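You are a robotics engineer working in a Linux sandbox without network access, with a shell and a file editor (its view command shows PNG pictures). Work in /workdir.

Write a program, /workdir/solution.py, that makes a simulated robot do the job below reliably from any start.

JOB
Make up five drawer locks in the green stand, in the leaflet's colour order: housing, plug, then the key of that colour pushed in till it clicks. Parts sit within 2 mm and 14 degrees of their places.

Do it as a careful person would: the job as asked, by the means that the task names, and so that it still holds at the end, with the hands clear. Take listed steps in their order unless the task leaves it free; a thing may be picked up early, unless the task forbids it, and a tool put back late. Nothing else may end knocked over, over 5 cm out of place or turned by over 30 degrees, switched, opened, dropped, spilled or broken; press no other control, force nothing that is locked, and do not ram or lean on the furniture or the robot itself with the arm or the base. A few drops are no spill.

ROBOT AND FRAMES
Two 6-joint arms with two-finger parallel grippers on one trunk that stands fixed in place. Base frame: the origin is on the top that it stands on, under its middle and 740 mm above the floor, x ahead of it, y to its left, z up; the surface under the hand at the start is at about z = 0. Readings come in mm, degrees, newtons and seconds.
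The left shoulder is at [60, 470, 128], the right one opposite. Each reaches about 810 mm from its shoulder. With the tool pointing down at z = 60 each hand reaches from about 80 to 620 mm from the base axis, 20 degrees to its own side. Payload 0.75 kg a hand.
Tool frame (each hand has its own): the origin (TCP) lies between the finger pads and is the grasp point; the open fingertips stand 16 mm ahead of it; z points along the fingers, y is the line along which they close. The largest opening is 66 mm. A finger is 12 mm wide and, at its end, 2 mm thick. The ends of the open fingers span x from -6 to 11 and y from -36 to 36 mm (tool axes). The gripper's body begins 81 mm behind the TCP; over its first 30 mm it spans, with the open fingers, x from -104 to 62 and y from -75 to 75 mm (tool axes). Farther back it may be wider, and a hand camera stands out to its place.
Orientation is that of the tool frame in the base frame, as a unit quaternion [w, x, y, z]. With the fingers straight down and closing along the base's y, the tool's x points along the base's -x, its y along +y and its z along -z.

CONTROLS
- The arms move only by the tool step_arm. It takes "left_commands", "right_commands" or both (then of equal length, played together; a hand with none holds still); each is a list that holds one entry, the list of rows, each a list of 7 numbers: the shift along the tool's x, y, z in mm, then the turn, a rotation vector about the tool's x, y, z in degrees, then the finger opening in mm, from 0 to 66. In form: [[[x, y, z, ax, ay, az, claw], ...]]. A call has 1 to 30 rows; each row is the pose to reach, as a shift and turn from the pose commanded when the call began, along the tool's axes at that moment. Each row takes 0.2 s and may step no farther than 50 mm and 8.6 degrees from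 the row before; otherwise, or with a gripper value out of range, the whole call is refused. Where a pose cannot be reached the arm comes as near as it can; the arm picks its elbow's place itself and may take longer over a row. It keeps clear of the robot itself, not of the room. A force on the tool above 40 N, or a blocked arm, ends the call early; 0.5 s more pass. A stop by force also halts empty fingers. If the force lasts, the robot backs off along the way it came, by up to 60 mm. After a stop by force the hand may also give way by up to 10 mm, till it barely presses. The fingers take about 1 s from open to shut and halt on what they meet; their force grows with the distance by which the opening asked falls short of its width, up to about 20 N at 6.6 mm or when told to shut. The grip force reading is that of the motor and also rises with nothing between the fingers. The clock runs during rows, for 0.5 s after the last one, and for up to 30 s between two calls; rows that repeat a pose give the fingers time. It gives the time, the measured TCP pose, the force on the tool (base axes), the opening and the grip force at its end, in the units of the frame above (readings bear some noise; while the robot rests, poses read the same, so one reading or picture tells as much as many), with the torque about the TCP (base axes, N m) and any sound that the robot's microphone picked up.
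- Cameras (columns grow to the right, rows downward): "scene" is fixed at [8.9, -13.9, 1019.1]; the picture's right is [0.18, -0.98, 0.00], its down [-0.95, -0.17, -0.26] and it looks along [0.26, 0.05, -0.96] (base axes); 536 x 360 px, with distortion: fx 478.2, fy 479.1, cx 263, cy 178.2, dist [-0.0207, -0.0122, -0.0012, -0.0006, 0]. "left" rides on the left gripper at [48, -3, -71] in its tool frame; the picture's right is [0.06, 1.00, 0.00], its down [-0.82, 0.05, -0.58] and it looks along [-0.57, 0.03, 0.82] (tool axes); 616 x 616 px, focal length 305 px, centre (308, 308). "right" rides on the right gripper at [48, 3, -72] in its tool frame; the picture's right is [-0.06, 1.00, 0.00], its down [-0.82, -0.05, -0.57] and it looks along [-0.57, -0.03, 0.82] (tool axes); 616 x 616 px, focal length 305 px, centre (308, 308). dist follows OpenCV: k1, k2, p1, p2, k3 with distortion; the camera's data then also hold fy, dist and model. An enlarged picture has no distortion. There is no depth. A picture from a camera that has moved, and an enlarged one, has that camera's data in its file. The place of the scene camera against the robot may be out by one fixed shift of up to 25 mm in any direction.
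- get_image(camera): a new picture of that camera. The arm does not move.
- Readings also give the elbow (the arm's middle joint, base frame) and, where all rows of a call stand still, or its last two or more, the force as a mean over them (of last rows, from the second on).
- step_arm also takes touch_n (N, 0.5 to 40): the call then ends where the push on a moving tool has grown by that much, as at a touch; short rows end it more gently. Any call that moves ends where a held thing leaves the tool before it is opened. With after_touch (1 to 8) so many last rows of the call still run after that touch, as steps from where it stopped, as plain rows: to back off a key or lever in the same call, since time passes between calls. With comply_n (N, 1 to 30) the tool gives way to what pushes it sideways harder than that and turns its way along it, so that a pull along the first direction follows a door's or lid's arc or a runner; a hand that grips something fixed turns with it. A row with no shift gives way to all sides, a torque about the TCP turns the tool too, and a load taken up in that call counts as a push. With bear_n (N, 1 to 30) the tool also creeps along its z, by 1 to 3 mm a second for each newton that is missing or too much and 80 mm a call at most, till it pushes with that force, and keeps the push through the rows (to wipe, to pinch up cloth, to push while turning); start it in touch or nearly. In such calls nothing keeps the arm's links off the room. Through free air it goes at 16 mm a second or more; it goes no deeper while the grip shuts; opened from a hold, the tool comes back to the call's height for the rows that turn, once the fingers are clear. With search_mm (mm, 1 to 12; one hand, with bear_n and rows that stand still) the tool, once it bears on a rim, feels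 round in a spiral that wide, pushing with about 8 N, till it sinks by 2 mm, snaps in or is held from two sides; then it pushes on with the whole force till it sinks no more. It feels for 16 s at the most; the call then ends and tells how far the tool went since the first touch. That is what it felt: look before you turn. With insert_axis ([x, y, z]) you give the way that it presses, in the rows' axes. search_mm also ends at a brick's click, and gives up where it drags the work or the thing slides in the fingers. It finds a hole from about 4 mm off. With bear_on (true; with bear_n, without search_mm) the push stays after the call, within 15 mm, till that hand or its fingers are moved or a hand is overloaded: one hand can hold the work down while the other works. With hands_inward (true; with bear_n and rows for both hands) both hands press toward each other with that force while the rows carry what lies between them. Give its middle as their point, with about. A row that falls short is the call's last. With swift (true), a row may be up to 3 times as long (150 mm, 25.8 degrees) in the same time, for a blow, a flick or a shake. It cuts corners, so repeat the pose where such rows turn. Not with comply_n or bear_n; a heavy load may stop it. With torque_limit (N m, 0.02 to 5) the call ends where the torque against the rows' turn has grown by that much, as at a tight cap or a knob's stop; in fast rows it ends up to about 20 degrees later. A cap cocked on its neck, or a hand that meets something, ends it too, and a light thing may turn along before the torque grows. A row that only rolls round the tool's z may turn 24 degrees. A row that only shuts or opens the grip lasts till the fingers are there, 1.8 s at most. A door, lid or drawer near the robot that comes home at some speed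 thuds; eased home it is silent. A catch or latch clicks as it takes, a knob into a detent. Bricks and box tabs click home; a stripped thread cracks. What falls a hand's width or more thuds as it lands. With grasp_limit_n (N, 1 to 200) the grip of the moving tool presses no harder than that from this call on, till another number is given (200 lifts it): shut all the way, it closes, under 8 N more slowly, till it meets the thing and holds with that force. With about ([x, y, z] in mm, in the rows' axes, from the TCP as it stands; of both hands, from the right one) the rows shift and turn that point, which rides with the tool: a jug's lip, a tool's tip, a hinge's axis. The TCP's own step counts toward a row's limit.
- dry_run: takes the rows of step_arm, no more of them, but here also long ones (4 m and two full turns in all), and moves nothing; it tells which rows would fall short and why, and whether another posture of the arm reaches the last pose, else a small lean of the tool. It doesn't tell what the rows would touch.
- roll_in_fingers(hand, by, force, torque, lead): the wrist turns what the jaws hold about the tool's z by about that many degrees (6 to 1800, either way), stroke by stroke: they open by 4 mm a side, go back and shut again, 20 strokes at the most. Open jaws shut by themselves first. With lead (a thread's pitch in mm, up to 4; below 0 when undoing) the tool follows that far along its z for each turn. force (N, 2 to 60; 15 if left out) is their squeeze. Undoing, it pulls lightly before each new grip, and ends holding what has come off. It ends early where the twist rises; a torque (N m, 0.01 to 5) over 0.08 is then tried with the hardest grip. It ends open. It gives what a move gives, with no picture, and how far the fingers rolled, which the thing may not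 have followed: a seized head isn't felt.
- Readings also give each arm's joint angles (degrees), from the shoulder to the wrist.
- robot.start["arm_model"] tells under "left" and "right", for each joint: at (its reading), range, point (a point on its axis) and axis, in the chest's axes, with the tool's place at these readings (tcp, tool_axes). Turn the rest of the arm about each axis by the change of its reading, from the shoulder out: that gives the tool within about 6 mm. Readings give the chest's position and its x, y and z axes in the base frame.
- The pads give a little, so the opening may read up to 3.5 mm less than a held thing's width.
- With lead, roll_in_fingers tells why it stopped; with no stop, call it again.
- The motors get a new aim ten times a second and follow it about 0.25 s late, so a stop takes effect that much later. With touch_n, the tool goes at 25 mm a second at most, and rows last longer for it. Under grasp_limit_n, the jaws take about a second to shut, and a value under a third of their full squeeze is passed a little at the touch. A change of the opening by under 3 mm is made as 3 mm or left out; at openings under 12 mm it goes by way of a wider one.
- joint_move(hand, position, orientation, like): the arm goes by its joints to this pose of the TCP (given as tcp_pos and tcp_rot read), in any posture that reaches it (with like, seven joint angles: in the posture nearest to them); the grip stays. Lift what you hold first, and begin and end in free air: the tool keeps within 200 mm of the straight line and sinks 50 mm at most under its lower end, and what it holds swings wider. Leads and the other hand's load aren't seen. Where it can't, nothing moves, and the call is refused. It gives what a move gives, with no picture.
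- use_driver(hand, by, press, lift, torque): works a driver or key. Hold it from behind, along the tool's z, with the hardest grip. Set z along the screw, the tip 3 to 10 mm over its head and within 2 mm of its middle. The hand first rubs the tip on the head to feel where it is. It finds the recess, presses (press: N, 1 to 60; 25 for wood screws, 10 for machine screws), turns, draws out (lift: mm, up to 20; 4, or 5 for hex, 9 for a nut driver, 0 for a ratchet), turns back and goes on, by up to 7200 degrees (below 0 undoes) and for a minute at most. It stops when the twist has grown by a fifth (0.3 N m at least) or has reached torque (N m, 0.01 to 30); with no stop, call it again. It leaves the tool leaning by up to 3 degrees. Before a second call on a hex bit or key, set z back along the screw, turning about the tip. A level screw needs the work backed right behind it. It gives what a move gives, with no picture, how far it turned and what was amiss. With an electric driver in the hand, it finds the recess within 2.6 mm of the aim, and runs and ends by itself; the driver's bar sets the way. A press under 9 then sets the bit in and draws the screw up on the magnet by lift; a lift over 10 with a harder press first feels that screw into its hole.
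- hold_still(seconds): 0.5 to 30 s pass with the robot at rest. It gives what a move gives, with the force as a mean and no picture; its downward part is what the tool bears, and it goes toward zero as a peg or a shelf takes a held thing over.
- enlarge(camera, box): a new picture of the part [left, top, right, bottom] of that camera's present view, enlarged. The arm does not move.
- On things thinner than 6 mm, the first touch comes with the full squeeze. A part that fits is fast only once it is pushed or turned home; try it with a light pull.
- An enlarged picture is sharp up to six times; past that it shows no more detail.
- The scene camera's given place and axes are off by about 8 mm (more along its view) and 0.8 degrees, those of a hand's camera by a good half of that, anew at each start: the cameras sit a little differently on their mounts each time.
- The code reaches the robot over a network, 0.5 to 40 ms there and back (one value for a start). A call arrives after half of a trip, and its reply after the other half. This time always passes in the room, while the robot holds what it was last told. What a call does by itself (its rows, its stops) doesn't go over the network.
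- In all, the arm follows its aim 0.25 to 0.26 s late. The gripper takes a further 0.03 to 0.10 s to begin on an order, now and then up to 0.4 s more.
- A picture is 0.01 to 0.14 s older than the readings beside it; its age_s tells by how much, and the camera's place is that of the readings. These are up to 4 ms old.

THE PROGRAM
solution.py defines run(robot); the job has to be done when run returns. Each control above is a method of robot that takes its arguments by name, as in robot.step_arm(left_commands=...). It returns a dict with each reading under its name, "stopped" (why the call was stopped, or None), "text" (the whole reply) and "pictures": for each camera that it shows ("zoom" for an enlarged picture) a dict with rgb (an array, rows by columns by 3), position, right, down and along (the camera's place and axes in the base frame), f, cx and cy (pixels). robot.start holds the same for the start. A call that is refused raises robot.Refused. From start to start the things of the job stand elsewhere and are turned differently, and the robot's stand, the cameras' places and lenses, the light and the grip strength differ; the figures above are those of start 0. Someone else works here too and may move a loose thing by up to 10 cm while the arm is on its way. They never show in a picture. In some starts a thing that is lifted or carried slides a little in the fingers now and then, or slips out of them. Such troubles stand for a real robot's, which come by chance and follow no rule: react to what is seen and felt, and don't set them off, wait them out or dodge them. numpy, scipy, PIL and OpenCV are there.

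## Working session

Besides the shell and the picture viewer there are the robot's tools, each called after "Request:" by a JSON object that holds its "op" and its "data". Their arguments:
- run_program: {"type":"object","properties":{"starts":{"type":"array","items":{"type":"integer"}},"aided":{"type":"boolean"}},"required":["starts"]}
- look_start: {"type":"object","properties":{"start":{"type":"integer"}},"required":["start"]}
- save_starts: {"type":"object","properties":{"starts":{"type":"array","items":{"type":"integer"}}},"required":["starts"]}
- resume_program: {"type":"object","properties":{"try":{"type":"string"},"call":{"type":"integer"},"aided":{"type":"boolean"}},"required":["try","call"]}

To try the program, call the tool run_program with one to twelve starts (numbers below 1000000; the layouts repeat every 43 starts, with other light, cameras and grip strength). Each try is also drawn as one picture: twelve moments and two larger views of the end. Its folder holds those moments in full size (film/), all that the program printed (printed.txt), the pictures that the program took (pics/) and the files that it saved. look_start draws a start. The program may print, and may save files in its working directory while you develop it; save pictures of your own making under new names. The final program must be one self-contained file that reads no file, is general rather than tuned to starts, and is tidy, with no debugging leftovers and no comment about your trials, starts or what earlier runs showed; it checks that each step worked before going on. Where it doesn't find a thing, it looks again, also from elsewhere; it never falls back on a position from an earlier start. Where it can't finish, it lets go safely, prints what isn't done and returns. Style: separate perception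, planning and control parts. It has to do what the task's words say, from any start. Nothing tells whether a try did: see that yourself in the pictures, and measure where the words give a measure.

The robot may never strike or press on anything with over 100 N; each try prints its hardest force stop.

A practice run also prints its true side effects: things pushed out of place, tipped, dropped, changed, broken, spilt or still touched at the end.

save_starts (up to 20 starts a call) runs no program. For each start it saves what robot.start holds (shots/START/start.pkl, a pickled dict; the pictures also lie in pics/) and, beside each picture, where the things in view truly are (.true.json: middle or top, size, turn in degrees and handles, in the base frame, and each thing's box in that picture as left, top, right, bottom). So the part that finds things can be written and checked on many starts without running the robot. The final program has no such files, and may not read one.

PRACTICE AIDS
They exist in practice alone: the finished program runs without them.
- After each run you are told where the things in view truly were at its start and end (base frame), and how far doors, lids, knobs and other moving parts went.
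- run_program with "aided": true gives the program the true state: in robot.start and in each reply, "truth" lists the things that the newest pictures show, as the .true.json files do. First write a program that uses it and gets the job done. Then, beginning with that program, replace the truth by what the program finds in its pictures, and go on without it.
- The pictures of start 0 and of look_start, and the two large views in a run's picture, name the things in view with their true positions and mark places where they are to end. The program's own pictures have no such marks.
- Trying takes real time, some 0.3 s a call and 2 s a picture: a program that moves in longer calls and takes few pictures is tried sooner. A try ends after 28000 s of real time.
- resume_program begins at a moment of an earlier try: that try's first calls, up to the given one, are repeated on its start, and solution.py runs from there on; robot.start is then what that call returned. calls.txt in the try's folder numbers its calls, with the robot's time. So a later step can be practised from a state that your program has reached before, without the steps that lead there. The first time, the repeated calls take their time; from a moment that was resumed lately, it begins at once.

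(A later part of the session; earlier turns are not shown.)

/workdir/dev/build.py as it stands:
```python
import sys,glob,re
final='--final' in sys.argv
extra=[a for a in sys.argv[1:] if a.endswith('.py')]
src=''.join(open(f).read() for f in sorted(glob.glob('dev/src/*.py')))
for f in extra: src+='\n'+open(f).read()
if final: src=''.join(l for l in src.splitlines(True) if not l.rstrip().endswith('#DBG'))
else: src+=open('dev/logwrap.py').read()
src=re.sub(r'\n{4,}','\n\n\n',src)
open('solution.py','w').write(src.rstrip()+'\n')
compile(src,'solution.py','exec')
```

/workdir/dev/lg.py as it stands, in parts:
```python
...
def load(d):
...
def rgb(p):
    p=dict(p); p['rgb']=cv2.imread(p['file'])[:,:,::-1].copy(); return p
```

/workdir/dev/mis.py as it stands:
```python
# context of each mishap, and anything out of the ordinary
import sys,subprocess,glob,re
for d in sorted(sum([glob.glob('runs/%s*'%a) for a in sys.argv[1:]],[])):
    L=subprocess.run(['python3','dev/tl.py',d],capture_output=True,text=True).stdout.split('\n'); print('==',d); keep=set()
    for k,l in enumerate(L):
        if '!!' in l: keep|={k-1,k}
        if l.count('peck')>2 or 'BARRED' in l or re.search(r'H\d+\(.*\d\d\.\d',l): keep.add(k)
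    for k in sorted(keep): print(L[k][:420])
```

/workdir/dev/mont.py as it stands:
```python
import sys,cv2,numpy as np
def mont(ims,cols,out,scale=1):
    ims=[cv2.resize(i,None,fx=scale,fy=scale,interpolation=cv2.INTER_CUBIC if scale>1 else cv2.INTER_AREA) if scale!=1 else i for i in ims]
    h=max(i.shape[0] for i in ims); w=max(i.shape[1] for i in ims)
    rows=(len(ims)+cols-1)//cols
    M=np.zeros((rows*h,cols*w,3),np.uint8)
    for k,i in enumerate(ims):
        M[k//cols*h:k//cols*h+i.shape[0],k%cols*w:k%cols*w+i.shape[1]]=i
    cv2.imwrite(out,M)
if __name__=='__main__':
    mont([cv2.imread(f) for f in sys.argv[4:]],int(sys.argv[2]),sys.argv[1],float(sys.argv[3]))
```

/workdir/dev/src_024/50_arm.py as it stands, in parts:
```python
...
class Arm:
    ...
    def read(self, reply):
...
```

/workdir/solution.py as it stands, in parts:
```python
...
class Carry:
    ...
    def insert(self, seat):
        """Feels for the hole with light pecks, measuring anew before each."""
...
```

```bash
cd /workdir; cat dev/src/35_find.py
```

```text
# ---------------------------------------------------------------- perception: finding things

# Each colour's hue, how far that may stray, and its least saturation.
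HUES = {"red": (3, 20, 0.28), "yellow": (47, 16, 0.35), "green": (128, 50, 0.2), "blue": (213, 35, 0.33)}
LEAST_SUPPORT, DOUBTFUL_SUPPORT, FIRM_SUPPORT, WORST_MISFIT = 0.3, 0.37, 0.42, 1.5


def colour_misfits(rgb):
    """How far a colour is from each of COLOURS; under 1 is a match."""
    hue, saturation, _ = cv2.cvtColor(np.float32([[rgb]]), cv2.COLOR_RGB2HSV)[0, 0]
    misfits = {name: max(abs(wrap(hue - own)) / stray, least / max(saturation, 0.01)) for name, (own, stray, least) in HUES.items()}
    return {**misfits, "white": saturation / 0.24}


def misfits_of(view, kind, pose):
    """How unlike each colour a plug's cap or a key's bow looks, on the faces that mirror least of the table."""
    if kind is HOUSING:
        return dict.fromkeys(COLOURS, 0.0)
    eye = pose.inv()(view.camera.p)
    if kind is PLUG:
        out = ring(1.0, 0, 36)[:, :3]
        points = np.vstack([6.0 * out, CAP_RADIUS * out - 2.4 * EZ])
        normals = np.vstack([0 * out + EZ, out])
    else:
        y, z = (a.ravel() for a in np.meshgrid(np.linspace(-7, 7, 6), np.linspace(-9, -17, 6)))
        points = np.vstack([np.c_[0 * y + np.sign(eye[0]) * BOW_HALF_THICK, y, z], np.c_[0 * y, y, 0 * y]])
        normals = np.repeat([np.sign(eye[0]) * EX, EZ], len(y), 0)
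    uv = view.project(pose(points))
    seen = view.shows(uv) & (normals @ unit(eye) > 0.25)
    upward = seen & (normals @ pose.R[2] > 0.5)
    seen = upward if upward.sum() >= 5 else seen
    return colour_misfits(np.median(sample(view.rgb, uv[seen]), 0)) if seen.sum() >= 5 else dict.fromkeys(COLOURS, 9.0)


def find_leaflet(view):
    """The leaflet's pose, or None."""
    rough = [upright(490, -70, 0, yaw) * LEAFLET_LEAN for yaw in np.arange(-106, -73, 2.5)]
    shifts = level_grid(np.arange(-150, 151, 8.0), np.arange(-200, 201, 8.0))
    poses = hunt(view, leaflet_model(10.0)(None), *spread_out(rough, shifts), [6, 6, 0.7, 1.5], [9, 7, 5, 3])
    fit = max((fit_edges([(view, leaflet_model())], pose, [10, 10, 3, 1, 1, 3], [8, 6, 4, 3, 2]) for pose in poses), key=lambda fit: fit.evidence)
    return fit.pose if fit.score > 0.5 and fit.count > 80 else None


def read_leaflet(view, leaflet):
    """The colours from hole 1 to hole 5, as the leaflet draws them from above; None if they aren't clear."""
    edges = rectangle(*LEAFLET_BAR_HALF, 0, 2.0, dark=1)
    bar = fit_edges([(view, lambda eye: edges)], leaflet * LEAFLET_BAR, [8, 8, 8, 1, 1, 1], [10, 7, 5, 3, 2, 1])
    misfits = []
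    for x in LEAFLET_SCALE * HOLE_X:
        uv = view.project(bar.pose(square_grid(1.8, 0.6) + x * EX))
        if not view.shows(uv).all():
            return None
        misfits.append([colour_misfits(sample(view.rgb, uv).mean(0))[colour] for colour in COLOURS])
    holes, colours = linear_sum_assignment(misfits)
    return [COLOURS[k] for k in colours] if bar.score > 0.6 and np.array(misfits)[holes, colours].max() < WORST_MISFIT else None


def find_boards(views):
    """The wooden boards: found by their colour in a map of the table, then fitted by their edges."""
    xs, ys = np.arange(-60, 620, 3.0), np.arange(-620, 640, 3.0)
    cells = level_grid(xs, ys) + 20 * EZ
    warmth, weight = np.zeros(len(cells)), np.zeros(len(cells))
    for view in views:
        uv = view.project(cells)
        seen = view.shows(uv) & (view.depth(cells) > 50)
        tone = np.log(sample(view.rgb, uv[seen]) + 20.0) if seen.any() else np.zeros((0, 3))
        steep = unit(view.camera.p - cells[seen])[:, 2] ** 6
        warmth[seen] += steep * (tone[:, 0] - tone[:, 2])
        weight[seen] += steep
    seen = weight > 0
    warmth[seen] /= weight[seen]
    wood = np.float32(seen * (np.clip((warmth - np.median(warmth[seen]) - 0.08) / 0.2, 0, 1) - 0.35)).reshape(len(ys), len(xs))
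    yaws, kernel, scores = np.arange(0, 180, 3.0), square_grid(114, 3.0), []
    for yaw in yaws:
        x, y, _ = np.abs(kernel @ about(EZ, yaw)).T
        out = np.maximum(x - BOARD_HALF_LENGTH, y - BOARD_HALF_WIDTH).reshape(77, 77)
        scores.append(cv2.filter2D(wood, -1, np.float32(1.0 * (out < 0) - 0.7 * ((out > 0) & (out < 12))) / (out < 0).sum()).ravel())
    best, which, found = np.max(scores, 0), np.argmax(scores, 0), []
    while len(found) <= len(BOARD_HEIGHTS) and best.max() > 0.3:
        k = best.argmax()
        near = [view for view in views if view.shows(view.project(cells[k] + np.outer([-80, 0, 80], about(EZ, yaws[which[k]])[:, 0]))).any()]
        found.append([fit_edges([(view, board_model(height)) for view in near], upright(*cells[k, :2], height, yaws[which[k]]),
                                [8, 8, 0.7, 0.2, 0.2, 3], [10, 8, 6, 4, 3, 2, 1.5]) for height in BOARD_HEIGHTS])
        note(board=(best.max(), [round(f.evidence) for f in found[-1]]))  #DBG
        best[block(upright(*cells[k], yaws[which[k]]), (-150, -38, -50), (150, 38, 50)).distance(cells) < 0] = 0
        for view in near:
            view.forget()
    evidence = np.reshape([[fit.evidence for fit in fits] for fits in found], (-1, len(BOARD_HEIGHTS)))
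    fits = [(found[k][j], BOARD_HEIGHTS[j]) for k, j in zip(*linear_sum_assignment(-evidence))]
    return [upright(*fit.pose.p[:2], height, fit.pose.yaw) for fit, height in fits if fit.score > 0.3]


def busy_spots(view, world):
    """Pixels round which edges run every way and aren't those of the stand or a board: likely parts, with their strength."""
    scale = view.scale(view.on_level(view.size / 2, 15))
    gx, gy = (cv2.Sobel(view.tone(1.0), cv2.CV_32F, *axis) / 4 for axis in ((1, 0), (0, 1)))
    xx, xy, yy = ((a * b).mean(-1) for a, b in ((gx, gx), (gx, gy), (gy, gy)))
    known = view.hidden.copy()
    for pose, model in [(world.stand, stand_model(1.0))] + [(board, board_model(board.p[2], 1.0)) for board in world.boards]:
        uv = view.project(pose(model(pose.inv()(view.camera.p))[:, :3]))
        u, v = uv[view.shows(uv, 0)].astype(int).T
        known[v, u] = 1
    known = cv2.dilate(known, cv2.getStructuringElement(cv2.MORPH_ELLIPSE, (2 * int(2.0 * scale) + 1,) * 2))
    size = xx + yy
    weight = (known == 0) * size / (size ** 2 + 0.07 ** 4)
    xx, xy, yy = (cv2.GaussianBlur(np.float32(weight * a), (0, 0), 7 * scale) for a in (xx, xy, yy))
    busy = (xx + yy) / 2 - np.hypot((xx - yy) / 2, xy)
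    peaks = (busy == cv2.dilate(busy, np.ones((2 * int(8 * scale) + 1,) * 2, np.uint8))) & (busy > 0.06)
    return [(busy[v, u], np.array([u, v]) + 0.5, None) for v, u in zip(*np.nonzero(peaks))]


def mark_of(kind):
    """The middle of what shows best of a part."""
    return -BOW_END / 2 * EZ if kind is KEY else kind.middle


def rated(view, kind, pose, seated):
    """The part at a pose, with what a view says of it; of a housing, whose body mirrors the table, the bore counts most."""
    eye = pose.inv()(view.camera.p)
    edges = kind.model(seated=seated)(eye)
    support = support_of(view, placed(edges, pose), pose(mark_of(kind) * (kind is KEY or not seated)))
    if kind is HOUSING and abs(unit(eye)[2]) > 0.55:
        bore = notched_bore(0 if eye[2] > 0 else -HOUSING_LENGTH, 0.7, 0)
        support = (support + support_of(view, placed(bore, pose), pose(bore[:, :3].mean(0)))) / 2
    return Part(kind, pose, misfits_of(view, kind, pose), support)


def floors_for(view, uv, world, height):
    """The supports on which a thing may rest whose mark shows at a pixel, that high above them."""
    return [floor for floor in {0.0, *(solid.top for solid in world.supports())} if floor in world.floors(view.on_level(uv, floor + height), 11)]


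def identify(view, uv, world, known=None):
    """The loose part that a view shows near a pixel, or None; known is a part that was seen there before."""
    shifts, rough = square_grid(12.0, 2.0), []
    if known is not None:
        kind, in_holder = known.kind, known.kind is KEY and known.standing
        fit = locate(view, kind, known.pose, (3.0, 1.5, 2, 6), in_holder)
        candidates = [(known.pose, fit.pose)]
        if fit.score < 0.55 and not known.standing:
            propped = locate(view, kind, known.pose, (3.0, 4.0, 10, 12))
            candidates += [(propped.pose, propped.pose)] * (propped.evidence > 1.3 * fit.evidence)
        for resting, pose in candidates:
            rough.append((np.inf, kind, in_holder, resting(mark_of(kind))[2] - (not in_holder) * resting(kind.hull())[:, 2].min(), [pose]))
    for kind in KINDS:
        for name, rests in kind.rests.items():
            in_holder = kind is KEY and name == "standing"
            mark = rests[0](mark_of(kind))
            coarse = kind.model(2.0, seated=in_holder)
            if in_holder and BOARD_HEIGHTS[2] not in world.floors(view.on_level(uv, mark[2]), 11):
                continue
            for floor in [0.0] if in_holder else floors_for(view, uv, world, mark[2]):
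                centre, found = view.on_level(uv, floor + mark[2]), []
                for yaw in np.arange(0, 360 if name == "lying" else 180, 15.0):
                    base = upright(*centre[:2], floor, yaw) * Pose(-mark * [1, 1, 0])
                    pose = base * rests[0]
                    edges = coarse(pose.inv()(view.camera.p))
                    scores = match(view, edges, *spread_out([pose], shifts), 1.5 * view.scale(centre))
                    found.append((scores.max() * len(edges), base.shifted(shifts[scores.argmax()])))
                for _, base in sorted(found, key=lambda pair: -pair[0])[:3 if name == "lying" else 2]:
                    fit = fit_edges([(view, coarse)], base * rests[0], [3, 3, 1, 2, 2, 8], [2.5, 1.7, 1.2])
                    rough.append((fit.evidence, kind, in_holder, mark[2], [fit.pose * rests[0].inv() * rest for rest in rests]))
    options = []
    for _, kind, in_holder, height, poses in sorted(rough, key=lambda entry: -entry[0])[:8]:
        model = kind.model(seated=in_holder)
        fit = max((fit_edges([(view, model)], pose, [2, 2, 1.5, 2, 2, 5], [1.5, 1.2, 1, 0.8, 0.6]) for pose in poses), key=lambda fit: fit.evidence)
        part, mark = rated(view, kind, fit.pose, in_holder), fit.pose(mark_of(kind))
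        floors = [0.0] if in_holder else floors_for(view, view.project(mark), world, height)
        if floors and part.support > LEAST_SUPPORT and min(part.misfits.values()) < WORST_MISFIT:
            floor = min(floors, key=lambda floor: abs(floor + height - mark[2]))
            part.pose = fit.pose.shifted(view.on_level(view.project(mark), floor + height) - mark)
            note(dz=mark[2] - floor - height, kind=kind.name, support=part.support)  #DBG
            options.append((fit.evidence * part.support, part))
    return max(options, key=lambda option: option[0], default=(0, None))[1]


def find_parts(views, world, expected=()):
    """The loose parts in some views; it looks first where parts are expected."""
    spots, found = [], []
    slots = [board((k * POCKET_PITCH, 0, 16)) for board in world.boards if board.p[2] == BOARD_HEIGHTS[2] for k in range(-2, 3)]
    for view in views:
        marks = [(2 - k / 100, view.project(part.pose(mark_of(part.kind))), part) for k, part in enumerate(expected)]
        for strength, uv, known in marks + busy_spots(view, world) + [(0.04, view.project(slot), None) for slot in slots]:
            point = view.on_level(uv, 20)
            if world.has_room(point):
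                whole = view.shows(uv + 17 * view.scale(point) * ring(1, 0, 12)[:, :2]).mean()
                spots.append((strength * whole ** 3 * unit(view.camera.p - point)[2], view, uv, known))
        view.forget()
    fitted = world.seated() + [part for part in world.parts if part.lock]
    for _, view, uv, known in sorted(spots, key=lambda spot: -spot[0]):
        if not view.shows(uv) or any(covers(view, part, uv) for part in fitted + found if part.support > FIRM_SUPPORT):
            continue
        part = identify(view, uv, world, known)
        view.forget()
        note(spot=(_, view.on_level(uv, 20), part and (part.kind.name, part.middle, part.support)))  #DBG
        if part and world.has_room(part.middle) and all(part.support > rival.support for rival in fitted + found if clash(part, rival)):
            found = [other for other in found if not clash(part, other)] + [part]
    return found


def clash(part, other):
    """Whether two finds are too close together to be two things."""
    return np.linalg.norm(part.pose(mark_of(part.kind)) - other.pose(mark_of(other.kind))) < 13


def covers(view, part, uv):
    """Whether a part's outline in a view takes in a pixel."""
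    hull = cv2.convexHull(np.float32(view.project(part.pose(part.kind.hull(2.0)))))
    return cv2.pointPolygonTest(hull, tuple(map(float, uv)), False) >= 0


def merged(found, known):
    """The new finds that count and the known parts that they leave; a weak find doesn't oust a better one."""
    found = [new for new in found if not any(clash(new, old) and new.support < min(old.support, FIRM_SUPPORT) for old in known)]
    return found, [old for old in known if old.lock or not any(clash(old, new) for new in found)]


def sort_out(parts, world, fresh=()):
    """Those finds that best make up what is still to be fitted, each plug and key with a colour of its own."""
    kept = []
    for kind in KINDS:
        found = [part for part in parts if part.kind is kind]
        colours = [lock.colour for lock in world.locks if kind not in lock.parts]
        misfits = np.reshape([[part.misfits[colour] for colour in colours] for part in found], (len(found), len(colours)))
        worst = np.array([min(WORST_MISFIT, min(part.misfits.values()) + 0.5) for part in found])
        trust = np.array([part.support + (part in fresh and part.support > FIRM_SUPPORT) for part in found])
        gains = np.where(misfits < worst[:, None], 2 + trust[:, None] - np.maximum(misfits, 0.8), 0)
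        for k, j in zip(*linear_sum_assignment(-gains)):
            if gains[k, j] > 0:
                found[k].colour = colours[j]
                kept.append(found[k])
    return kept + [part for part in parts if part.kind is HOUSING and part.support > FIRM_SUPPORT and part not in kept]


def locate(view, kind, guess, slack, seated=False, possible=lambda pose: True):
    """Fits a part that lies within some slack of a guess: mm across the line of sight and along it, degrees of tilt and turn."""
    across, along, tilt, spin = slack
    model, coarse = kind.model(seated=seated), kind.model(2.0, seated=seated)
    random = np.random.default_rng(0)
    steps = random.normal(size=(2500, 3)) * across + random.normal(size=(2500, 1)) * along * unit(guess.p - view.camera.p)
    turns = guess.R @ turn(random.normal(size=(2500, 3)) * [tilt, tilt, spin])
    starts = hunt(view, coarse(guess.inv()(view.camera.p)), guess.p + steps, turns, [0.8, along / 2, tilt / 2, spin / 2], [1.2, 0.9, 0.6], 3, 800)
    loose = np.r_[[max(across, along)] * 3, tilt, tilt, spin]
    fits = [fit_edges([(view, model)], start, loose, [1, 0.7, 0.5, 0.35, 0.3], guess) for start in starts]
    fits += [fit_edges([(view, model)], guess, loose, reaches) for reaches in ([2.5, 2, 1.5, 1, 0.7, 0.5, 0.35, 0.3], [0.7, 0.5, 0.35, 0.3])]
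    return max((fit for fit in fits if possible(fit.pose)), key=lambda fit: fit.evidence, default=Fit(guess))


def find_held(view, tool, kind, held):
    """The pose in the tool frame of a part that may have slid or pivoted between the pads since it was held thus; or None."""
    def centred(pose):
        return abs(tool.inv()(pose(EZ * pose.inv()(tool(PADS))[2]))[1]) < 1.3

    fit = locate(view, kind, tool * held, (1.0, 1.5, 3, 5), possible=centred)
    if fit.score < 0.58:
        guesses = [tool * Pose(PADS, about(EY, lean)) * held.shifted(-PADS) for lean in range(-45, 46, 15)]
        other = max((locate(view, kind, guess, (2.0, 2.5, 6, 8), possible=centred) for guess in guesses), key=lambda fit: fit.evidence)
        fit = other if other.evidence > 1.1 * fit.evidence else fit
    note(held=tool.inv() * fit.pose, kind=kind.name, guess=held, score=fit.score, count=fit.count)  #DBG
    return tool.inv() * fit.pose if fit.score > 0.4 and fit.count > 40 else None


def refit(view, model, guess, slack):
    """A large thing's pose, known to within a slack in mm, as a close view tells it; None if too little of it shows."""
    edges = model(guess.inv()(view.camera.p))
    fits = [fit_edges([(view, lambda eye: edges)], guess.shifted(shift), [slack, slack, 2, 0.5, 0.5, 1], [2.5, 2, 1.5, 1, 0.7, 0.5], guess)
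            for shift in square_grid(slack, slack)]
    fit = max(fits, key=lambda fit: fit.evidence)
    note(refit=fit.pose, guess=guess, score=fit.score, count=fit.count)  #DBG
    return fit.pose if fit.score > 0.4 and fit.count > 50 else None


def levelled(view, pose, height, near):
    """A flat top's fitted pose, slid along the line of sight near a point to the height that it must have."""
    point = pose(pose.inv()(near) * [1, 1, 0])
    return upright(*(pose.p + view.on_level(view.project(point), height) - point)[:2], height, pose.yaw)


def find_in_lock(view, stand, lock, kind):
    """The pose in the stand's frame of a lock's part, home or stuck on its way there; None if it isn't there."""
    seat = stand * lock.seat(kind)
    fits = [locate(view, kind, seat, (0.7, 1.5, 2, 5), seated=True)]
    if fits[0].score < 0.6:
        fits += [locate(view, kind, seat.shifted(height * EZ), (1.5, 2.5, 5, 8), seated=True) for height in np.arange(3, kind.entry + 3, 5)]
    fit = max(fits, key=lambda fit: fit.evidence)
    part, pose = rated(view, kind, fit.pose, True), stand.inv() * fit.pose
    note(seated=pose, kind=kind.name, off=pose.minus(lock.seat(kind)), score=fit.score, support=part.support, misfit=part.misfits[lock.colour])  #DBG
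    clear = (part.support + fit.score) / 2 > 0.47 and part.misfits[lock.colour] < WORST_MISFIT
    if not clear or np.hypot(pose.p[0] - HOLE_X[lock.index], pose.p[1]) > 10:
        return None
    if pose.p[2] < kind.seat + SEAT_TOLERANCE:
        return stand.inv() * Pose(view.on_level(view.project(fit.pose.p), seat.p[2]), seat.R @ about(EZ, (seat.inv() * fit.pose).yaw))
    return pose
```

```bash
cd /workdir; cat dev/lg.py dev/tools.py | head -60; python3 dev/mis.py 024_start24 2>&1 | head -30; tail -3 runs/024_start24/calls.txt; diff <(cat dev/src_024/*.py) <(cat dev/src/*.py) | head -150
```

```text
import pickle,glob,cv2,os,numpy as np
def load(d):
    log=pickle.load(open(d+'/log.pkl','rb'))
    files=sorted(glob.glob(d+'/pics/*.png'),key=lambda f:(int(os.path.basename(f).split('_')[0]),f))
    i=0
    for n,kw,r in log:
        for c in sorted(r['pictures']):
            if i<len(files) and files[i].endswith(c+'.png'):
                r['pictures'][c]['file']=files[i]
            i+=1
    return log
def rgb(p):
    p=dict(p); p['rgb']=cv2.imread(p['file'])[:,:,::-1].copy(); return p
import sys,glob,json,os; sys.path.insert(0,'/workdir/dev')
import lg
from mont import mont
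for _f in sorted(glob.glob('/workdir/dev/src/*.py')): exec(compile(open(_f).read(),_f,'exec'))
from scipy.optimize import least_squares
NOTES=[]
def note(**kw): NOTES.append(kw)
np.set_printoptions(suppress=True,precision=2,linewidth=170)
def vw(p): return View(lg.rgb(p))
def ldv(f):
    p=json.load(open(f[:-4]+'.json')); p['file']=f; return vw(p)
def draw(view,edges,im=None,col=(0,255,255),sc=1,gain=1.0):
    if im is None: im=cv2.resize(np.clip(view.rgb[:,:,::-1]*gain,0,255).astype(np.uint8),None,fx=sc,fy=sc,interpolation=cv2.INTER_CUBIC)
    if len(edges):
        uv=view.project(edges[:,:3])
        for p,ok in zip(uv,view.shows(uv)):
            if ok: cv2.circle(im,tuple(((p*sc-0.5)*16).astype(int)),14,col,-1,cv2.LINE_AA,4)
    return im
def shape_fit(items,model,par,free,reaches,slack=None,verbose=True):
    """items: list of dict(views=[(view,extra)],pose); model(par,eye,extra)->(edges,keepmask). Joint fit of poses and shape."""
    par=dict(par)
    for reach in reaches:
        n=len(free); H=np.eye(n)*1e-2; g=np.zeros(n); blocks=[]; tot=[]
        for it in items:
            pose=it['pose']; rows=[]
            for view,ex in it['views']:
                eye=pose.inv()(view.camera.p); e0,keep=model(par,eye,ex); e=placed(e0,pose)
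                uv,nr=image_edges(view,e); keep=keep&view.shows(uv)
                if keep.sum()<3: continue
                e,uv,nr=e[keep],uv[keep],nr[keep]
                px=max(2.5,reach*view.scale(e[:,:3].mean(0)))
                o,s=edge_peaks(view,uv,nr,e[:,6],px); sg=max(0.8,px*0.4)
                l=s*np.exp(-.5*(o/sg)**2); b=l.argmax(1); ii=np.arange(len(b)); l=l[ii,b]; t=o[ii,b]; tot.append(l)
                Jp=np.stack([((view.project(pose.nudged(d*0.01)(e0[keep,:3]))-uv)*nr).sum(1)*100 for d in np.eye(6)],1)
                Js=np.zeros((len(t),n))
                for k,nm in enumerate(free):
                    q=dict(par); q[nm]+=0.01
                    Js[:,k]=((view.project(pose(model(q,eye,ex)[0][keep,:3]))-uv)*nr).sum(1)*100
                rows.append((Jp,Js,t,l/sg**2))
            Jp,Js,t,w=[np.concatenate(x) for x in zip(*rows)]
            st=1/np.array(it.get('slack',slack or [20]*6))**2; off=pose.minus(it.get('prior',pose))
            A=Jp.T@(Jp*w[:,None])+np.diag(st); B=Jp.T@(Js*w[:,None]); a=Jp.T@(w*t)-st*off; Ai=np.linalg.inv(A)
            H+=Js.T@(Js*w[:,None])-B.T@Ai@B; g+=Js.T@(w*t)-B.T@Ai@a; blocks.append((Ai,B,a))
        d=np.linalg.solve(H,g)
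        for k,nm in enumerate(free): par[nm]+=d[k]
        for it,(Ai,B,a) in zip(items,blocks): it['pose']=it['pose'].nudged(Ai@(a-B@d))
    if verbose: print('score %.2f'%np.concatenate(tot).mean(),' '.join('%s=%.2f(%.2f)'%(k,par[k],s) for k,s in zip(free,np.sqrt(np.diag(np.linalg.inv(H))))))
== runs/024_start24
249 c81 t144 PICK housing l c133 (304.1 337.4 11.0) lean39 2nd60(-0.1 0.2 0.7) g(0.6 -0.0 0.6) H72(0.0 -0.3 0.0 -3.5 0.2 -1.4) REST(210.0 -200.0 24.0) c110 H71 down(2.9 0.5 0.8) 
310 c111 t194 PICK housing r c29 (213.0 -200.4 24.1) lean1 2nd67(0.1 -0.4 0.1) g(-0.8 -0.1 -0.3) H61 SEAT c48 H74 S71 H76 S72 peck2.8(-0.7 2.4) H74(0.2 0.3 -2.0 10.3 -1.6 0.5) S72 peck0.8(-0.9 0.5) H71 S68 peck0.8(0.3 0.9) H72(0.0 -0.0 -1.0 4.5 1.1 0.5) S67 peck-0.1(0.6 1.6) H72 S64 peck-0.4(0.7 1.5) H74 S70 peck-0.4(-0.6 1.2) H73 S68 peck-0.1(0.7 1.3) H77 S66 peck6.3(-0.4 -0.3) drv12.2 S69 IN75/85(-0.0 0.0 -0.0 -0.6
956 c405 t549 PICK plug l c37 (420.5 103.3 33.0) lean9 2nd63(0.9 0.6 -1.6) g(0.2 -0.0 -0.2) H66(-0.0 0.2 -2.0 3.9 0.1 0.1) SEAT c51 H72 S62 H67 S61 peck12.5(-1.0 0.9) drv7.6 S57 IN70/77(-0.3 0.7 -1.8 -0.2) 
1129 c483 t645 PICK plug r c33 (437.3 -33.8 33.1) lean10 2nd67(-0.2 -1.0 1.4) g(1.6 0.2 -1.4) H70(0.3 -0.3 -0.7 -4.6 -0.4 0.3) SEAT c50 H75 S68 H76 S68 peck12.0(0.1 -0.4) drv7.2 S63 IN77/82(0.1 0.5 -0.9 -2.8) 
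1278 c554 t740 PICK plug r c28 (185.1 46.8 33.1) lean1 2nd64(-0.3 -0.4 0.0) g(0.9 -0.3 -1.7) H70(0.1 -0.2 -0.5 -3.2 0.6 0.5) SEAT c44 H69 S72 H69 S71 peck11.8(-0.1 0.0) drv6.9 S59 IN74/79(-0.0 0.8 -1.4 -1.8) 
1486 c636 t840 PICK key r c-7 (371.5 -353.1 59.0) lean1 2nd68(-0.1 -0.1 -0.2) g(-0.6 0.3 -0.0) H65 SEAT c2 H76 S64 H77 S66 peck-0.3(1.7 2.3) H72(-0.9 0.1 5.2 0.4 3.4 0.4) S67 peck0.4(0.5 2.0) H72(-1.0 -0.0 -0.0 -0.2 5.0 0.1) S62 peck6.9(-0.6 0.2) <snap> drv0.1 S66 IN81/83(-0.4 0.2 -0.7 1.2) 
1723 c738 t957 PICK key r c-7 (382.2 -209.7 59.0) lean2 2nd65(0.1 0.0 -0.3) g(-0.1 -0.3 -0.2) STOP stopped in row 2 (right hand): the held thing left the tool; 
1748 !!the right arm was stopped: stopped in row 2 (right hand): the held thing left the tool; the commanded pose is now the measured one 
1815 c768 t1015 PICK key l cinf (475.7 -158.0 3.9) lean0 
1819 !!no grasp fits a key 
1885 c785 t1050 PICK key l cinf (476.0 -158.1 3.7) lean0 
1889 !!no grasp fits a key 
1952 c802 t1081 PICK key l cinf (476.2 -158.0 3.7) lean0 
1956 !!no grasp fits a key 
2019 c819 t1109 PICK key l cinf (476.3 -158.0 2.9) lean0 
2023 !!no grasp fits a key 
2088 c836 t1139 PICK key l cinf (476.5 -157.9 2.9) lean0 
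2092 !!no grasp fits a key 
2154 c853 t1170 PICK key l cinf (476.3 -157.8 3.8) lean0 
2158 !!no grasp fits a key 
2224 c870 t1202 PICK key l cinf (476.5 -157.8 2.9) lean0 
2228 !!no grasp fits a key 
2393 c931 t1294 PICK key l cinf (475.8 -157.9 3.8) lean0 
2397 !!no grasp fits a key 
2459 c948 t1333 PICK key l cinf (476.0 -157.7 3.8) lean0 
2463 !!no grasp fits a key 
2524 c965 t1364 PICK key l cinf (476.5 -158.0 2.9) lean0 
2528 !!no grasp fits a key 
979 1375.8 s enlarge
980 1375.8 s enlarge
981 1404.6 s step_arm
679a680,681
> OPENING_MARGIN, SEAT_TOLERANCE = 9.0, 2.0
> 
693c695
<         self.length = -drums[-1][2]
---
>         self.length, self.opening = -drums[-1][2], width + OPENING_MARGIN
731d732
< SEAT_TOLERANCE = 2.0
1316c1317
< OPENING_MARGIN, HOVER, REGRASP_COST = 9.0, 40.0, 50.0
---
> HOVER, PULL, REGRASP_COST = 40.0, 45.0, 50.0
1329,1331c1330,1332
< def clear_of_floor(kind, tools, floor):
<     """How far tools must rise for their open fingertips to clear a floor."""
<     tips = np.vstack([finger_points(FINGER_CORNERS[:4], kind.width + OPENING_MARGIN, side) for side in (1, -1)])
---
> def clear_of_floor(opening, tools, floor):
>     """How far tools must rise for their fingertips to clear a floor."""
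>     tips = np.vstack([finger_points(FINGER_CORNERS[:4], opening, side) for side in (1, -1)])
1335c1336
< def hold_costs(arm, kind, tools, floor, solids, most_rise):
---
> def hold_costs(arm, opening, tools, floor, solids, most_rise):
1341c1342
<     rise = clear_of_floor(kind, tools, floor)
---
>     rise = clear_of_floor(opening, tools, floor)
1350c1351
<     gaps = arm_clearance(arm.chain, q[reached], hand_spheres(kind.width + OPENING_MARGIN), solids, 8.0, table=-3.0)
---
>     gaps = arm_clearance(arm.chain, q[reached], hand_spheres(opening), solids, 8.0, table=-3.0)
1391c1392
<         costs = hold_costs(arm, self.kind, tools, self.kind.rim(self.seats[0]), self.solids, 10.0)
---
>         costs = hold_costs(arm, self.kind.opening, tools, self.kind.rim(self.seats[0]), self.solids, 10.0)
1398c1399
<         return hold_costs(arm, self.kind, rests[:, None] * grasps, 0.0, self.solids, 7.0 if self.kind is KEY else 4.0)
---
>         return hold_costs(arm, self.kind.opening, rests[:, None] * grasps, 0.0, self.solids, 7.0 if self.kind is KEY else 4.0)
1425,1426c1426,1435
<     def pick(self, near=None, loyalty=0.0, shunned=()):
<         """Cost, arm and tool pose of the best grasp; near is an arm whose keeping its posture is worth the loyalty."""
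---
>     def leanings(self, tools, near=None, loyalty=0.0, shunned=()):
>         """Each arm's costs for a poor view from over these poses, for turns that have failed, and for leaving the posture that it has."""
>         def likeness(R, spread):
>             return np.exp(-(np.linalg.norm(tools.R - R, axis=(-2, -1)) / spread) ** 2)
> 
>         costs = [75 * self.hidden_share(arm, tools) - loyalty * (arm is near) * likeness(arm.pose.R, 0.25) for arm in self.arms]
>         return np.array(costs) + 25 * sum(likeness(R, 0.6) for R in shunned)
> 
>     def pick(self, *wishes):
>         """Cost, arm and tool pose of the best grasp."""
1433,1440c1442,1443
<         costs = np.array([hold_costs(arm, self.kind, tools, floor, self.solids, 7.0 if self.kind is KEY else 4.0) for arm in self.arms])
<         costs += 4 * np.abs(aside)
<         for k, arm in enumerate(self.arms):
<             costs[k] += 75 * self.hidden_share(arm, tools)
<             if arm is near:
<                 costs[k] -= loyalty * np.exp(-(np.linalg.norm(tools.R - arm.pose.R, axis=(-2, -1)) / 0.25) ** 2)
<             for R in shunned:
<                 costs[k] += 25 * np.exp(-(np.linalg.norm(tools.R - R, axis=(-2, -1)) / 0.6) ** 2)
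---
>         costs = np.array([hold_costs(arm, self.kind.opening, tools, floor, self.solids, 7.0 if self.kind is KEY else 4.0) for arm in self.arms])
>         costs += 4 * np.abs(aside) + self.leanings(tools, *wishes)
1447c1450,1470
<         return costs.min(), self.arms[k], tool.shifted(EZ * clear_of_floor(self.kind, tool, floor))
---
>         return costs.min(), self.arms[k], tool.shifted(EZ * clear_of_floor(self.kind.opening, tool, floor))
> 
>     def drag(self, *wishes):
>         """Cost, arm, tool pose and pull for sliding the part to more room, with the shut fingertips pressed on it."""
>         kind, pose = self.kind, self.part.pose
>         hull, pulls = pose(kind.hull()), PULL * ring(1, 0, 16)[:, :3]
>         ways = hull + (np.linspace(0, 1, 7)[:, None, None] * pulls).reshape(-1, 1, 3)
>         gaps = clearance(ways, np.zeros(len(hull)), self.solids, 30.0).reshape(7, -1)
>         inward = pulls @ unit(self.world.stand.p - pose.p) / PULL
>         gains = np.where(gaps.min(0) > min(gaps[0, 0], 2) - 1, gaps[-1] - gaps[0] + 3 * inward, -np.inf)
>         best = np.argsort(-gains)[:5]
>         shares = np.array([0.0] if self.part.standing else [0.22, 0.55, 0.85] if kind is KEY else [0.5, 0.25, 0.75])
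>         spots = pose(np.outer(shares, kind.tip)) * [1, 1, 0] + hull[:, 2].max() * EZ
>         leans = np.array([0.0, 20, -20, 35, -35, 50, -50])
>         R = about(EZ, np.arange(0, 360.0, 15))[:, None] @ DOWN @ about(EY, leans)
>         tools = Pose(spots[:, None, None], R) * Pose(np.outer(4.9 * np.sign(leans), EX) - FINGERTIP)
>         steps = (np.linspace(0, 1, 3)[:, None, None] * pulls[best])[:, :, None, None, None]
>         costs = np.array([hold_costs(arm, 0.0, tools.shifted(steps), 0.0, self.solids, 4.0).max(0) for arm in self.arms])
>         costs += self.leanings(tools, *wishes)[:, None] + 20 * np.arange(len(shares))[:, None, None] - 4 * gains[best, None, None, None]
>         k, pull, *tool = np.unravel_index(costs.argmin(), costs.shape)
>         return costs.min(), self.arms[k], tools[tuple(tool)], pulls[best[pull]]
1452c1475
<         spheres = hand_spheres(self.kind.width + OPENING_MARGIN)
---
>         spheres = hand_spheres(self.kind.opening)
1946c1969
<         self.scout, self.world = scout, scout.world
---
>         self.scout, self.world, self.failures = scout, scout.world, len(shunned)
1948d1970
<         self.opening = self.kind.width + OPENING_MARGIN
1954,1955c1976,1979
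<             tool = self.hover()
<             if tool is not None:
---
>             tool, pull = self.hover()
>             if pull is not None:
>                 self.drag(tool, pull)
>             elif tool is not None:
1961a1986,1998
>     def decide(self, looks):
>         """Arm and tool pose for a grasp; where none fits, or only an awkward one that has failed before, for a drag with its pull."""
>         self.plan = Plan(self.world, self.scout.arms, self.part, self.lock)
>         wishes = self.arm, 12.0 * looks, self.shunned
>         cost, arm, tool = self.plan.pick(*wishes)
>         note(pick=tool, cost=cost, side=arm.side, part=self.part.pose, kind=self.kind.name)  #DBG
>         if not self.part.lock and (np.isinf(cost) or cost > 300 and self.failures > 1):
>             drag_cost, *drag = self.plan.drag(*wishes)
>             note(drag=drag[1], cost=drag_cost, side=drag[0].side, pull=drag[2])  #DBG
>             if np.isfinite(drag_cost):
>                 return drag
>         return (arm, tool, None) if np.isfinite(cost) else (None, None, None)
> 
1963c2000
<         """Brings a hand over the part and settles on a grasp, in the light of what it sees from there."""
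---
>         """Brings a hand over the part and settles on a tool pose and a pull, in the light of what it sees from there."""
1965,1969c2002,2004
<             self.plan = Plan(self.world, self.scout.arms, self.part, self.lock)
<             cost, arm, tool = self.plan.pick(self.arm, 12.0 * looks, self.shunned)
<             note(pick=tool, cost=cost, side=arm.side, part=self.part.pose, kind=self.kind.name)  #DBG
<             if not np.isfinite(cost):
<                 if self.arm is not None:
---
>             arm, tool, pull = self.decide(looks)
>             if arm is None:
>                 if looks:
1976c2011
<                     return tool
---
>                     return tool, pull
1984c2019
<                 arm.swing(arm.chain.reach(tool.shifted(HOVER * EZ)), self.world.solids(), claw=self.opening)
---
>                 arm.swing(arm.chain.reach(tool.shifted(HOVER * EZ)), self.world.solids(), claw=self.kind.opening)
1991c2026
<                 return None
---
>                 return None, None
1993a2029,2046
```

```bash
cd /workdir; cat > dev/mkreplay.py <<'EOF'
"""practice only: python3 dev/mkreplay.py RUN NCALLS -> solution.py that feeds the logged replies of RUN to the program, then goes on live"""
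import sys,subprocess
run,n=sys.argv[1],int(sys.argv[2])
subprocess.check_call(['python3','dev/build.py'])
open('solution.py','a').write('''

class _Replay:
    def __init__(s, robot):
        import sys; sys.path.insert(0, '/workdir/dev'); import lg
        s._lg, s._r, s.Refused = lg, robot, robot.Refused
        s._log = [e for e in lg.load('/workdir/runs/%s') if e[0] != 'note'][:%d + 1]
        s.start = s._full(s._log.pop(0)[2])
    def _full(s, r):
        return {**r, 'pictures': {c: s._lg.rgb(p) for c, p in r['pictures'].items()}}
    def __getattr__(s, name):
        def call(**kw):
            if not s._log: return getattr(s._r, name)(**kw)
            n, k, r = s._log.pop(0)
            assert n == name, ('replay diverged', len(s._log), n, name)
            if 'refused' in r: raise s.Refused(r['refused'])
            return s._full(r)
        return call
_run2 = run
def run(robot): _run2(_Replay(robot))
''' % (run,n))
EOF
python3 - <<'EOF'
import sys; sys.path.insert(0,'dev'); from ed import *
import lg
L=lg.load('runs/024_start24'); k=0
for i,(n,kw,r) in enumerate(L):
    if n not in('note','start'): k+=1
    if 1805<i<1820: print(i,k,n,list(kw)[:3],r.get('time_s'))
print(k)
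EOF
sed -n 765,771p runs/024_start24/calls.txt; grep -c dry_run runs/024_start24/calls.txt; sed -n 1,12p dev/src/27_kinds.py; sed -n 50,60p dev/src/27_kinds.py
```

```text
1806 768 note ['dz', 'kind', 'support'] None
1807 768 note ['dz', 'kind', 'support'] None
1808 768 note ['dz', 'kind', 'support'] None
1809 768 note ['dz', 'kind', 'support'] None
1810 768 note ['dz', 'kind', 'support'] None
1811 768 note ['dz', 'kind', 'support'] None
1812 768 note ['dz', 'kind', 'support'] None
1813 768 note ['spot'] None
1814 768 note ['inspected', 'found'] None
1815 768 note ['pick', 'cost', 'side'] None
1816 769 step_arm ['right_commands'] 1019.5
1817 770 step_arm ['right_commands'] 1020.6
1818 771 step_arm ['right_commands'] 1021.5
1819 771 note ['mishap'] None
981
765 984.2 s enlarge
766 984.2 s enlarge
767 1015.8 s step_arm
768 1015.8 s enlarge
769 1019.5 s step_arm
770 1020.6 s step_arm
771 1021.5 s step_arm
17


# ---------------------------------------------------------------- perception: kinds of parts and the state of the table

OPENING_MARGIN, SEAT_TOLERANCE = 9.0, 2.0


class Kind:
    """What is known of one kind of part.

    rests are its poses on a level support at the origin, by name; drums fill it, as radius, top and bottom;
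    width is what the fingers hold, pads are the depths under its top at which they may hold it;
            {"standing": [upright(0, 0, PLUG_LENGTH, yaw) for yaw in (0, 180)], "inverted": [Pose(R=DOWN)],
             "lying": [lying(PLUG_LENGTH, 6.7 + 0.7 * (roll % 180 > 0), 3 * (roll % 180 == 0), roll) for roll in (0, 90, 180, 270)]},
            HOUSING.seat + CAP_THICK, PLUG_LENGTH - CAP_THICK, 10.5)
KEY = Kind("key", key_model, [(BOW_HALF_WIDTH, 0, -BOW_END), (BLADE[2][0], -BOW_END, -KEY_LENGTH)],
           2 * BOW_HALF_WIDTH, (10.0,),
           {"standing": [Pose((0, 0, KEY_HOLDER_TOP))], "lying": [lying(KEY_LENGTH, BOW_HALF_THICK, 0, 0)]},
           PLUG.seat + KEY_SHOULDER, KEY_LENGTH - KEY_SHOULDER, 5.5)
KINDS = (HOUSING, PLUG, KEY)


class Part:
```

```bash
cd /workdir; python3 dev/mkreplay.py 024_start24 768; python3 - <<'EOF'
s=open('dev/lg.py').read()
s=s.replace("""        for c in sorted(r['pictures']):
""","""        for c in sorted(r['pictures']):
            if 'file' in r['pictures'][c]: continue
""").replace("sorted(glob.glob(d+'/pics/*.png')","sorted(glob.glob(os.path.abspath(d)+'/pics/*.png')").replace("    i=0\n","    i=3*any('file' in p for p in log[0][2]['pictures'].values())\n")
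open('dev/lg.py','w').write(s)
EOF
cat dev/lg.py
```

```text
import pickle,glob,cv2,os,numpy as np
def load(d):
    log=pickle.load(open(d+'/log.pkl','rb'))
    files=sorted(glob.glob(os.path.abspath(d)+'/pics/*.png'),key=lambda f:(int(os.path.basename(f).split('_')[0]),f))
    i=3*any('file' in p for p in log[0][2]['pictures'].values())
    for n,kw,r in log:
        for c in sorted(r['pictures']):
            if 'file' in r['pictures'][c]: continue
            if i<len(files) and files[i].endswith(c+'.png'):
                r['pictures'][c]['file']=files[i]
            i+=1
    return log
def rgb(p):
    p=dict(p); p['rgb']=cv2.imread(p['file'])[:,:,::-1].copy(); return p
```

Request:
{"op": "resume_program", "data": {"try": "024_start24", "call": 768, "aided": true}}

```text
start 24: the program crashed; ended at 1016 s after 0 calls; force stops 0; side effects: none; picture: runs/025_start24/film.png
truly, at the start (base frame, mm): drawer lock housing middle [308.0, 327.0, 10.0], turned -13.0 degrees; green-capped plug middle [269.0, -133.0, 17.0], turned -20.0 degrees; drawer lock housing middle [233.0, 134.0, 12.0], turned 85.0 degrees; blue-capped plug middle [427.0, 103.0, 17.0], turned -105.0 degrees; drawer lock housing middle [195.0, 32.0, 12.0], turned -105.0 degrees; white-capped plug middle [319.0, 100.0, 17.0], turned 12.0 degrees; drawer lock housing middle [262.0, -7.0, 12.0], turned 118.0 degrees; red-capped plug middle [442.0, -35.0, 17.0], turned 161.0 degrees; drawer lock housing middle [420.0, -128.0, 12.0], turned 153.0 degrees; yellow-capped plug middle [401.0, 315.0, 17.0], turned -109.0 degrees; green key middle [386.0, -246.0, 31.0], turned -94.0 degrees; blue key middle [379.0, -354.0, 31.0], turned -94.0 degrees; white key middle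 [384.0, -282.0, 31.0], turned -94.0 degrees; red key middle [388.0, -210.0, 31.0], turned -94.0 degrees; yellow key middle [381.0, -318.0, 31.0], turned -94.0 degrees; plug holder middle [371.0, 263.0, 12.0], turned -87.0 degrees
truly, at the end (base frame, mm): drawer lock housing middle [315.0, 20.0, 35.0], turned 90.0 degrees; green-capped plug middle [315.0, 19.0, 34.0], turned 87.0 degrees; drawer lock housing middle [315.0, -30.0, 35.0], turned 90.0 degrees; blue-capped plug middle [315.0, -30.0, 34.0], turned -90.0 degrees; drawer lock housing middle [315.0, -80.0, 35.0], turned 90.0 degrees; white-capped plug middle [315.0, -80.0, 34.0], turned 93.0 degrees; drawer lock housing middle [315.0, -130.0, 35.0], turned 90.0 degrees; red-capped plug middle [315.0, -130.0, 34.0], turned 87.0 degrees; drawer lock housing middle [315.0, -180.0, 35.0], turned 89.0 degrees; yellow-capped plug middle [315.0, -180.0, 34.0], turned 87.0 degrees; green key middle [315.0, 19.0, 50.0], turned -94.0 degrees; blue key middle [315.0, -30.0, 50.0], turned -89.0 degrees; white key middle [316.0, -80.0, 50.0], turned -87.0 degrees; red key middle [475.0, -131.0, 3.0], turned 59.0 degrees; yellow key middle [382.0, -318.0, 31.0], turned -93.0 degrees; leaflet middle [588.0, -135.0, 133.0], turned -83.0 degrees
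~~~~~^^^^^^^^^^^^^^^^^^^^^^^^^^^^^^^^^^^
  File "solution.py", line 1732, in swing
    self.follow(route(self.chain, self.q + self.offset, q, spheres, solids), claw=claw)
    ~~~~~~~~~~~^^^^^^^^^^^^^^^^^^^^^^^^^^^^^^^^^^^^^^^^^^^^^^^^^^^^^^^^^^^^^^^^^^^^^^^^
  File "solution.py", line 1660, in follow
    self.send(aims + aims[-1:], claw, pressing)
    ~~~~~~~~~^^^^^^^^^^^^^^^^^^^^^^^^^^^^^^^^^^
  File "solution.py", line 1624, in send
    reply = self.robot.step_arm(**self.commands(aims))
  File "solution.py", line 2310, in call
    r = f(**kw)
  File "solution.py", line 2338, in call
    assert n == name, ('replay diverged', len(s._log), n, name)
           ^^^^^^^^^
AssertionError: ('replay diverged', 12, 'enlarge', 'step_arm')

During handling of the above exception, another exception occurred:

Traceback (most recent call last):
  File "solution.py", line 2343, in run
    def run(robot): _run2(_Replay(robot))
                    ~~~~~^^^^^^^^^^^^^^^^
  File "solution.py", line 2321, in run
    _run(_Logged(robot))
    ~~~~^^^^^^^^^^^^^^^^
  File "solution.py", line 2289, in run
    job.leave()
    ~~~~~~~~~^^
  File "solution.py", line 2280, in leave
    self.attempt(self.scout.park, arm)
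    ~~~~~~~~~~~~^^^^^^^^^^^^^^^^^^^^^^
  File "solution.py", line 2231, in attempt
    step(*arguments)
    ~~~~^^^^^^^^^^^^
  File "solution.py", line 1758, in park
    arm.swing(arm.chain.reach(Pose((270, 480 * arm.sign, 240), DOWN)), self.world.solids(), claw=WIDE)
    ~~~~~~~~~^^^^^^^^^^^^^^^^^^^^^^^^^^^^^^^^^^^^^^^^^^^^^^^^^^^^^^^^^^^^^^^^^^^^^^^^^^^^^^^^^^^^^^^^^
  File "solution.py", line 1732, in swing
    self.follow(route(self.chain, self.q + self.offset, q, spheres, solids), claw=claw)
    ~~~~~~~~~~~^^^^^^^^^^^^^^^^^^^^^^^^^^^^^^^^^^^^^^^^^^^^^^^^^^^^^^^^^^^^^^^^^^^^^^^^
  File "solution.py", line 1660, in follow
    self.send(aims + aims[-1:], claw, pressing)
    ~~~~~~~~~^^^^^^^^^^^^^^^^^^^^^^^^^^^^^^^^^^
  File "solution.py", line 1624, in send
    reply = self.robot.step_arm(**self.commands(aims))
  File "solution.py", line 2310, in call
    r = f(**kw)
  File "solution.py", line 2338, in call
    assert n == name, ('replay diverged', len(s._log), n, name)
           ^^^^^^^^^
AssertionError: ('replay diverged', 11, 'enlarge', 'step_arm')
```

```bash
cd /workdir; python3 - <<'EOF'
import sys; sys.path.insert(0,'dev')
import lg
L=lg.load('runs/024_start24'); k=0
for i,(n,kw,r) in enumerate(L):
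    if n not in('note','start'): k+=1
    if 1738<i<1765: print(i,k,n,list(kw)[:3],r.get('time_s'),r.get('stopped'),r.get('right_tcp_pos'),r.get('right_grip_width'))
EOF
```

```text
1739 747 step_arm ['right_commands'] 968.6 None [390.3, -202.5, 56.9] 33.2
1740 747 note ['grasp'] None None None None
1741 748 step_arm ['right_commands'] 970.0 None [390.0, -201.9, 57.2] 23.5
1742 749 step_arm ['right_commands'] 971.5 None [390.3, -201.8, 80.6] 23.5
1743 750 step_arm ['right_commands'] 973.0 stopped in row 2 (right hand): the held thing left the tool; the commanded pose is now the measured one [391.7, -203.1, 105.2] 0.0
1744 751 step_arm ['right_commands'] 973.9 None [391.8, -203.0, 105.2] 0.0
1745 752 step_arm ['right_commands'] 975.5 None [391.7, -203.1, 105.2] 32.9
1746 753 step_arm ['right_commands'] 976.6 None [391.3, -203.1, 117.4] 32.9
1747 754 step_arm ['right_commands'] 977.5 None [391.7, -202.7, 145.4] 32.9
1748 754 note ['mishap'] None None None None
1749 755 step_arm ['right_commands'] 981.3 None [351.2, -208.1, 223.0] 65.9
1750 756 enlarge ['camera', 'box'] None None None None
1751 756 note ['cam', 'tool', 'width'] None None None None
1752 756 note ['tile'] None None None None
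1753 757 enlarge ['camera', 'box'] None None None None
1754 757 note ['cam', 'tool', 'width'] None None None None
1755 757 note ['tile'] None None None None
1756 758 enlarge ['camera', 'box'] None None None None
1757 758 note ['cam', 'tool', 'width'] None None None None
1758 758 note ['tile'] None None None None
1759 759 step_arm ['right_commands'] 982.8 None [427.8, -205.1, 220.9] 65.9
1760 760 enlarge ['camera', 'box'] None None None None
1761 760 note ['cam', 'tool', 'width'] None None None None
1762 760 note ['tile'] None None None None
1763 761 enlarge ['camera', 'box'] None None None None
1764 761 note ['cam', 'tool', 'width'] None None None None
```

```bash
cd /workdir; python3 dev/mkreplay.py 024_start24 750
```

```text
(no output)
```

Request:
{"op": "resume_program", "data": {"try": "024_start24", "call": 750, "aided": true}}

```text
start 24: the program ran to its end; ended at 1482 s after 281 calls; force stops 0; side effects: none; picture: runs/026_start24/film.png
truly, at the start (base frame, mm): drawer lock housing middle [308.0, 327.0, 10.0], turned -13.0 degrees; green-capped plug middle [269.0, -133.0, 17.0], turned -20.0 degrees; drawer lock housing middle [233.0, 134.0, 12.0], turned 85.0 degrees; blue-capped plug middle [427.0, 103.0, 17.0], turned -105.0 degrees; drawer lock housing middle [195.0, 32.0, 12.0], turned -105.0 degrees; white-capped plug middle [319.0, 100.0, 17.0], turned 12.0 degrees; drawer lock housing middle [262.0, -7.0, 12.0], turned 118.0 degrees; red-capped plug middle [442.0, -35.0, 17.0], turned 161.0 degrees; drawer lock housing middle [420.0, -128.0, 12.0], turned 153.0 degrees; yellow-capped plug middle [401.0, 315.0, 17.0], turned -109.0 degrees; green key middle [386.0, -246.0, 31.0], turned -94.0 degrees; blue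 key middle [379.0, -354.0, 31.0], turned -94.0 degrees; white key middle [384.0, -282.0, 31.0], turned -94.0 degrees; red key middle [388.0, -210.0, 31.0], turned -94.0 degrees; yellow key middle [381.0, -318.0, 31.0], turned -94.0 degrees; plug holder middle [371.0, 263.0, 12.0], turned -87.0 degrees
truly, at the end (base frame, mm): drawer lock housing middle [315.0, 20.0, 35.0], turned 90.0 degrees; green-capped plug middle [315.0, 19.0, 34.0], turned 87.0 degrees; drawer lock housing middle [315.0, -30.0, 35.0], turned 90.0 degrees; blue-capped plug middle [315.0, -30.0, 34.0], turned -90.0 degrees; drawer lock housing middle [315.0, -80.0, 35.0], turned 90.0 degrees; white-capped plug middle [315.0, -80.0, 34.0], turned 93.0 degrees; drawer lock housing middle [315.0, -130.0, 35.0], turned 90.0 degrees; red-capped plug middle [315.0, -130.0, 34.0], turned 87.0 degrees; drawer lock housing middle [315.0, -180.0, 35.0], turned 89.0 degrees; yellow-capped plug middle [316.0, -180.0, 34.0], turned 90.0 degrees; green key middle [315.0, 19.0, 50.0], turned -94.0 degrees; blue key middle [315.0, -30.0, 50.0], turned -89.0 degrees; white key middle [316.0, -80.0, 50.0], turned -87.0 degrees; red key middle [475.0, -131.0, 3.0], turned 59.0 degrees; yellow key middle [316.0, -180.0, 50.0], turned -92.0 degrees; key holder middle [384.0, -281.0, 16.0], turned -93.0 degrees
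the right arm was stopped: stopped in row 2 (right hand): the held thing left the tool; the commanded pose is now the measured one
the right hand holds nothing
the right hand holds nothing
the right hand holds nothing
the right hand holds nothing
the right hand holds nothing
the right hand holds nothing
the right hand holds nothing
the right hand holds nothing
the right hand holds nothing
the right hand holds nothing
the right hand holds nothing
the right hand holds nothing
Not done: the key of the red lock
```

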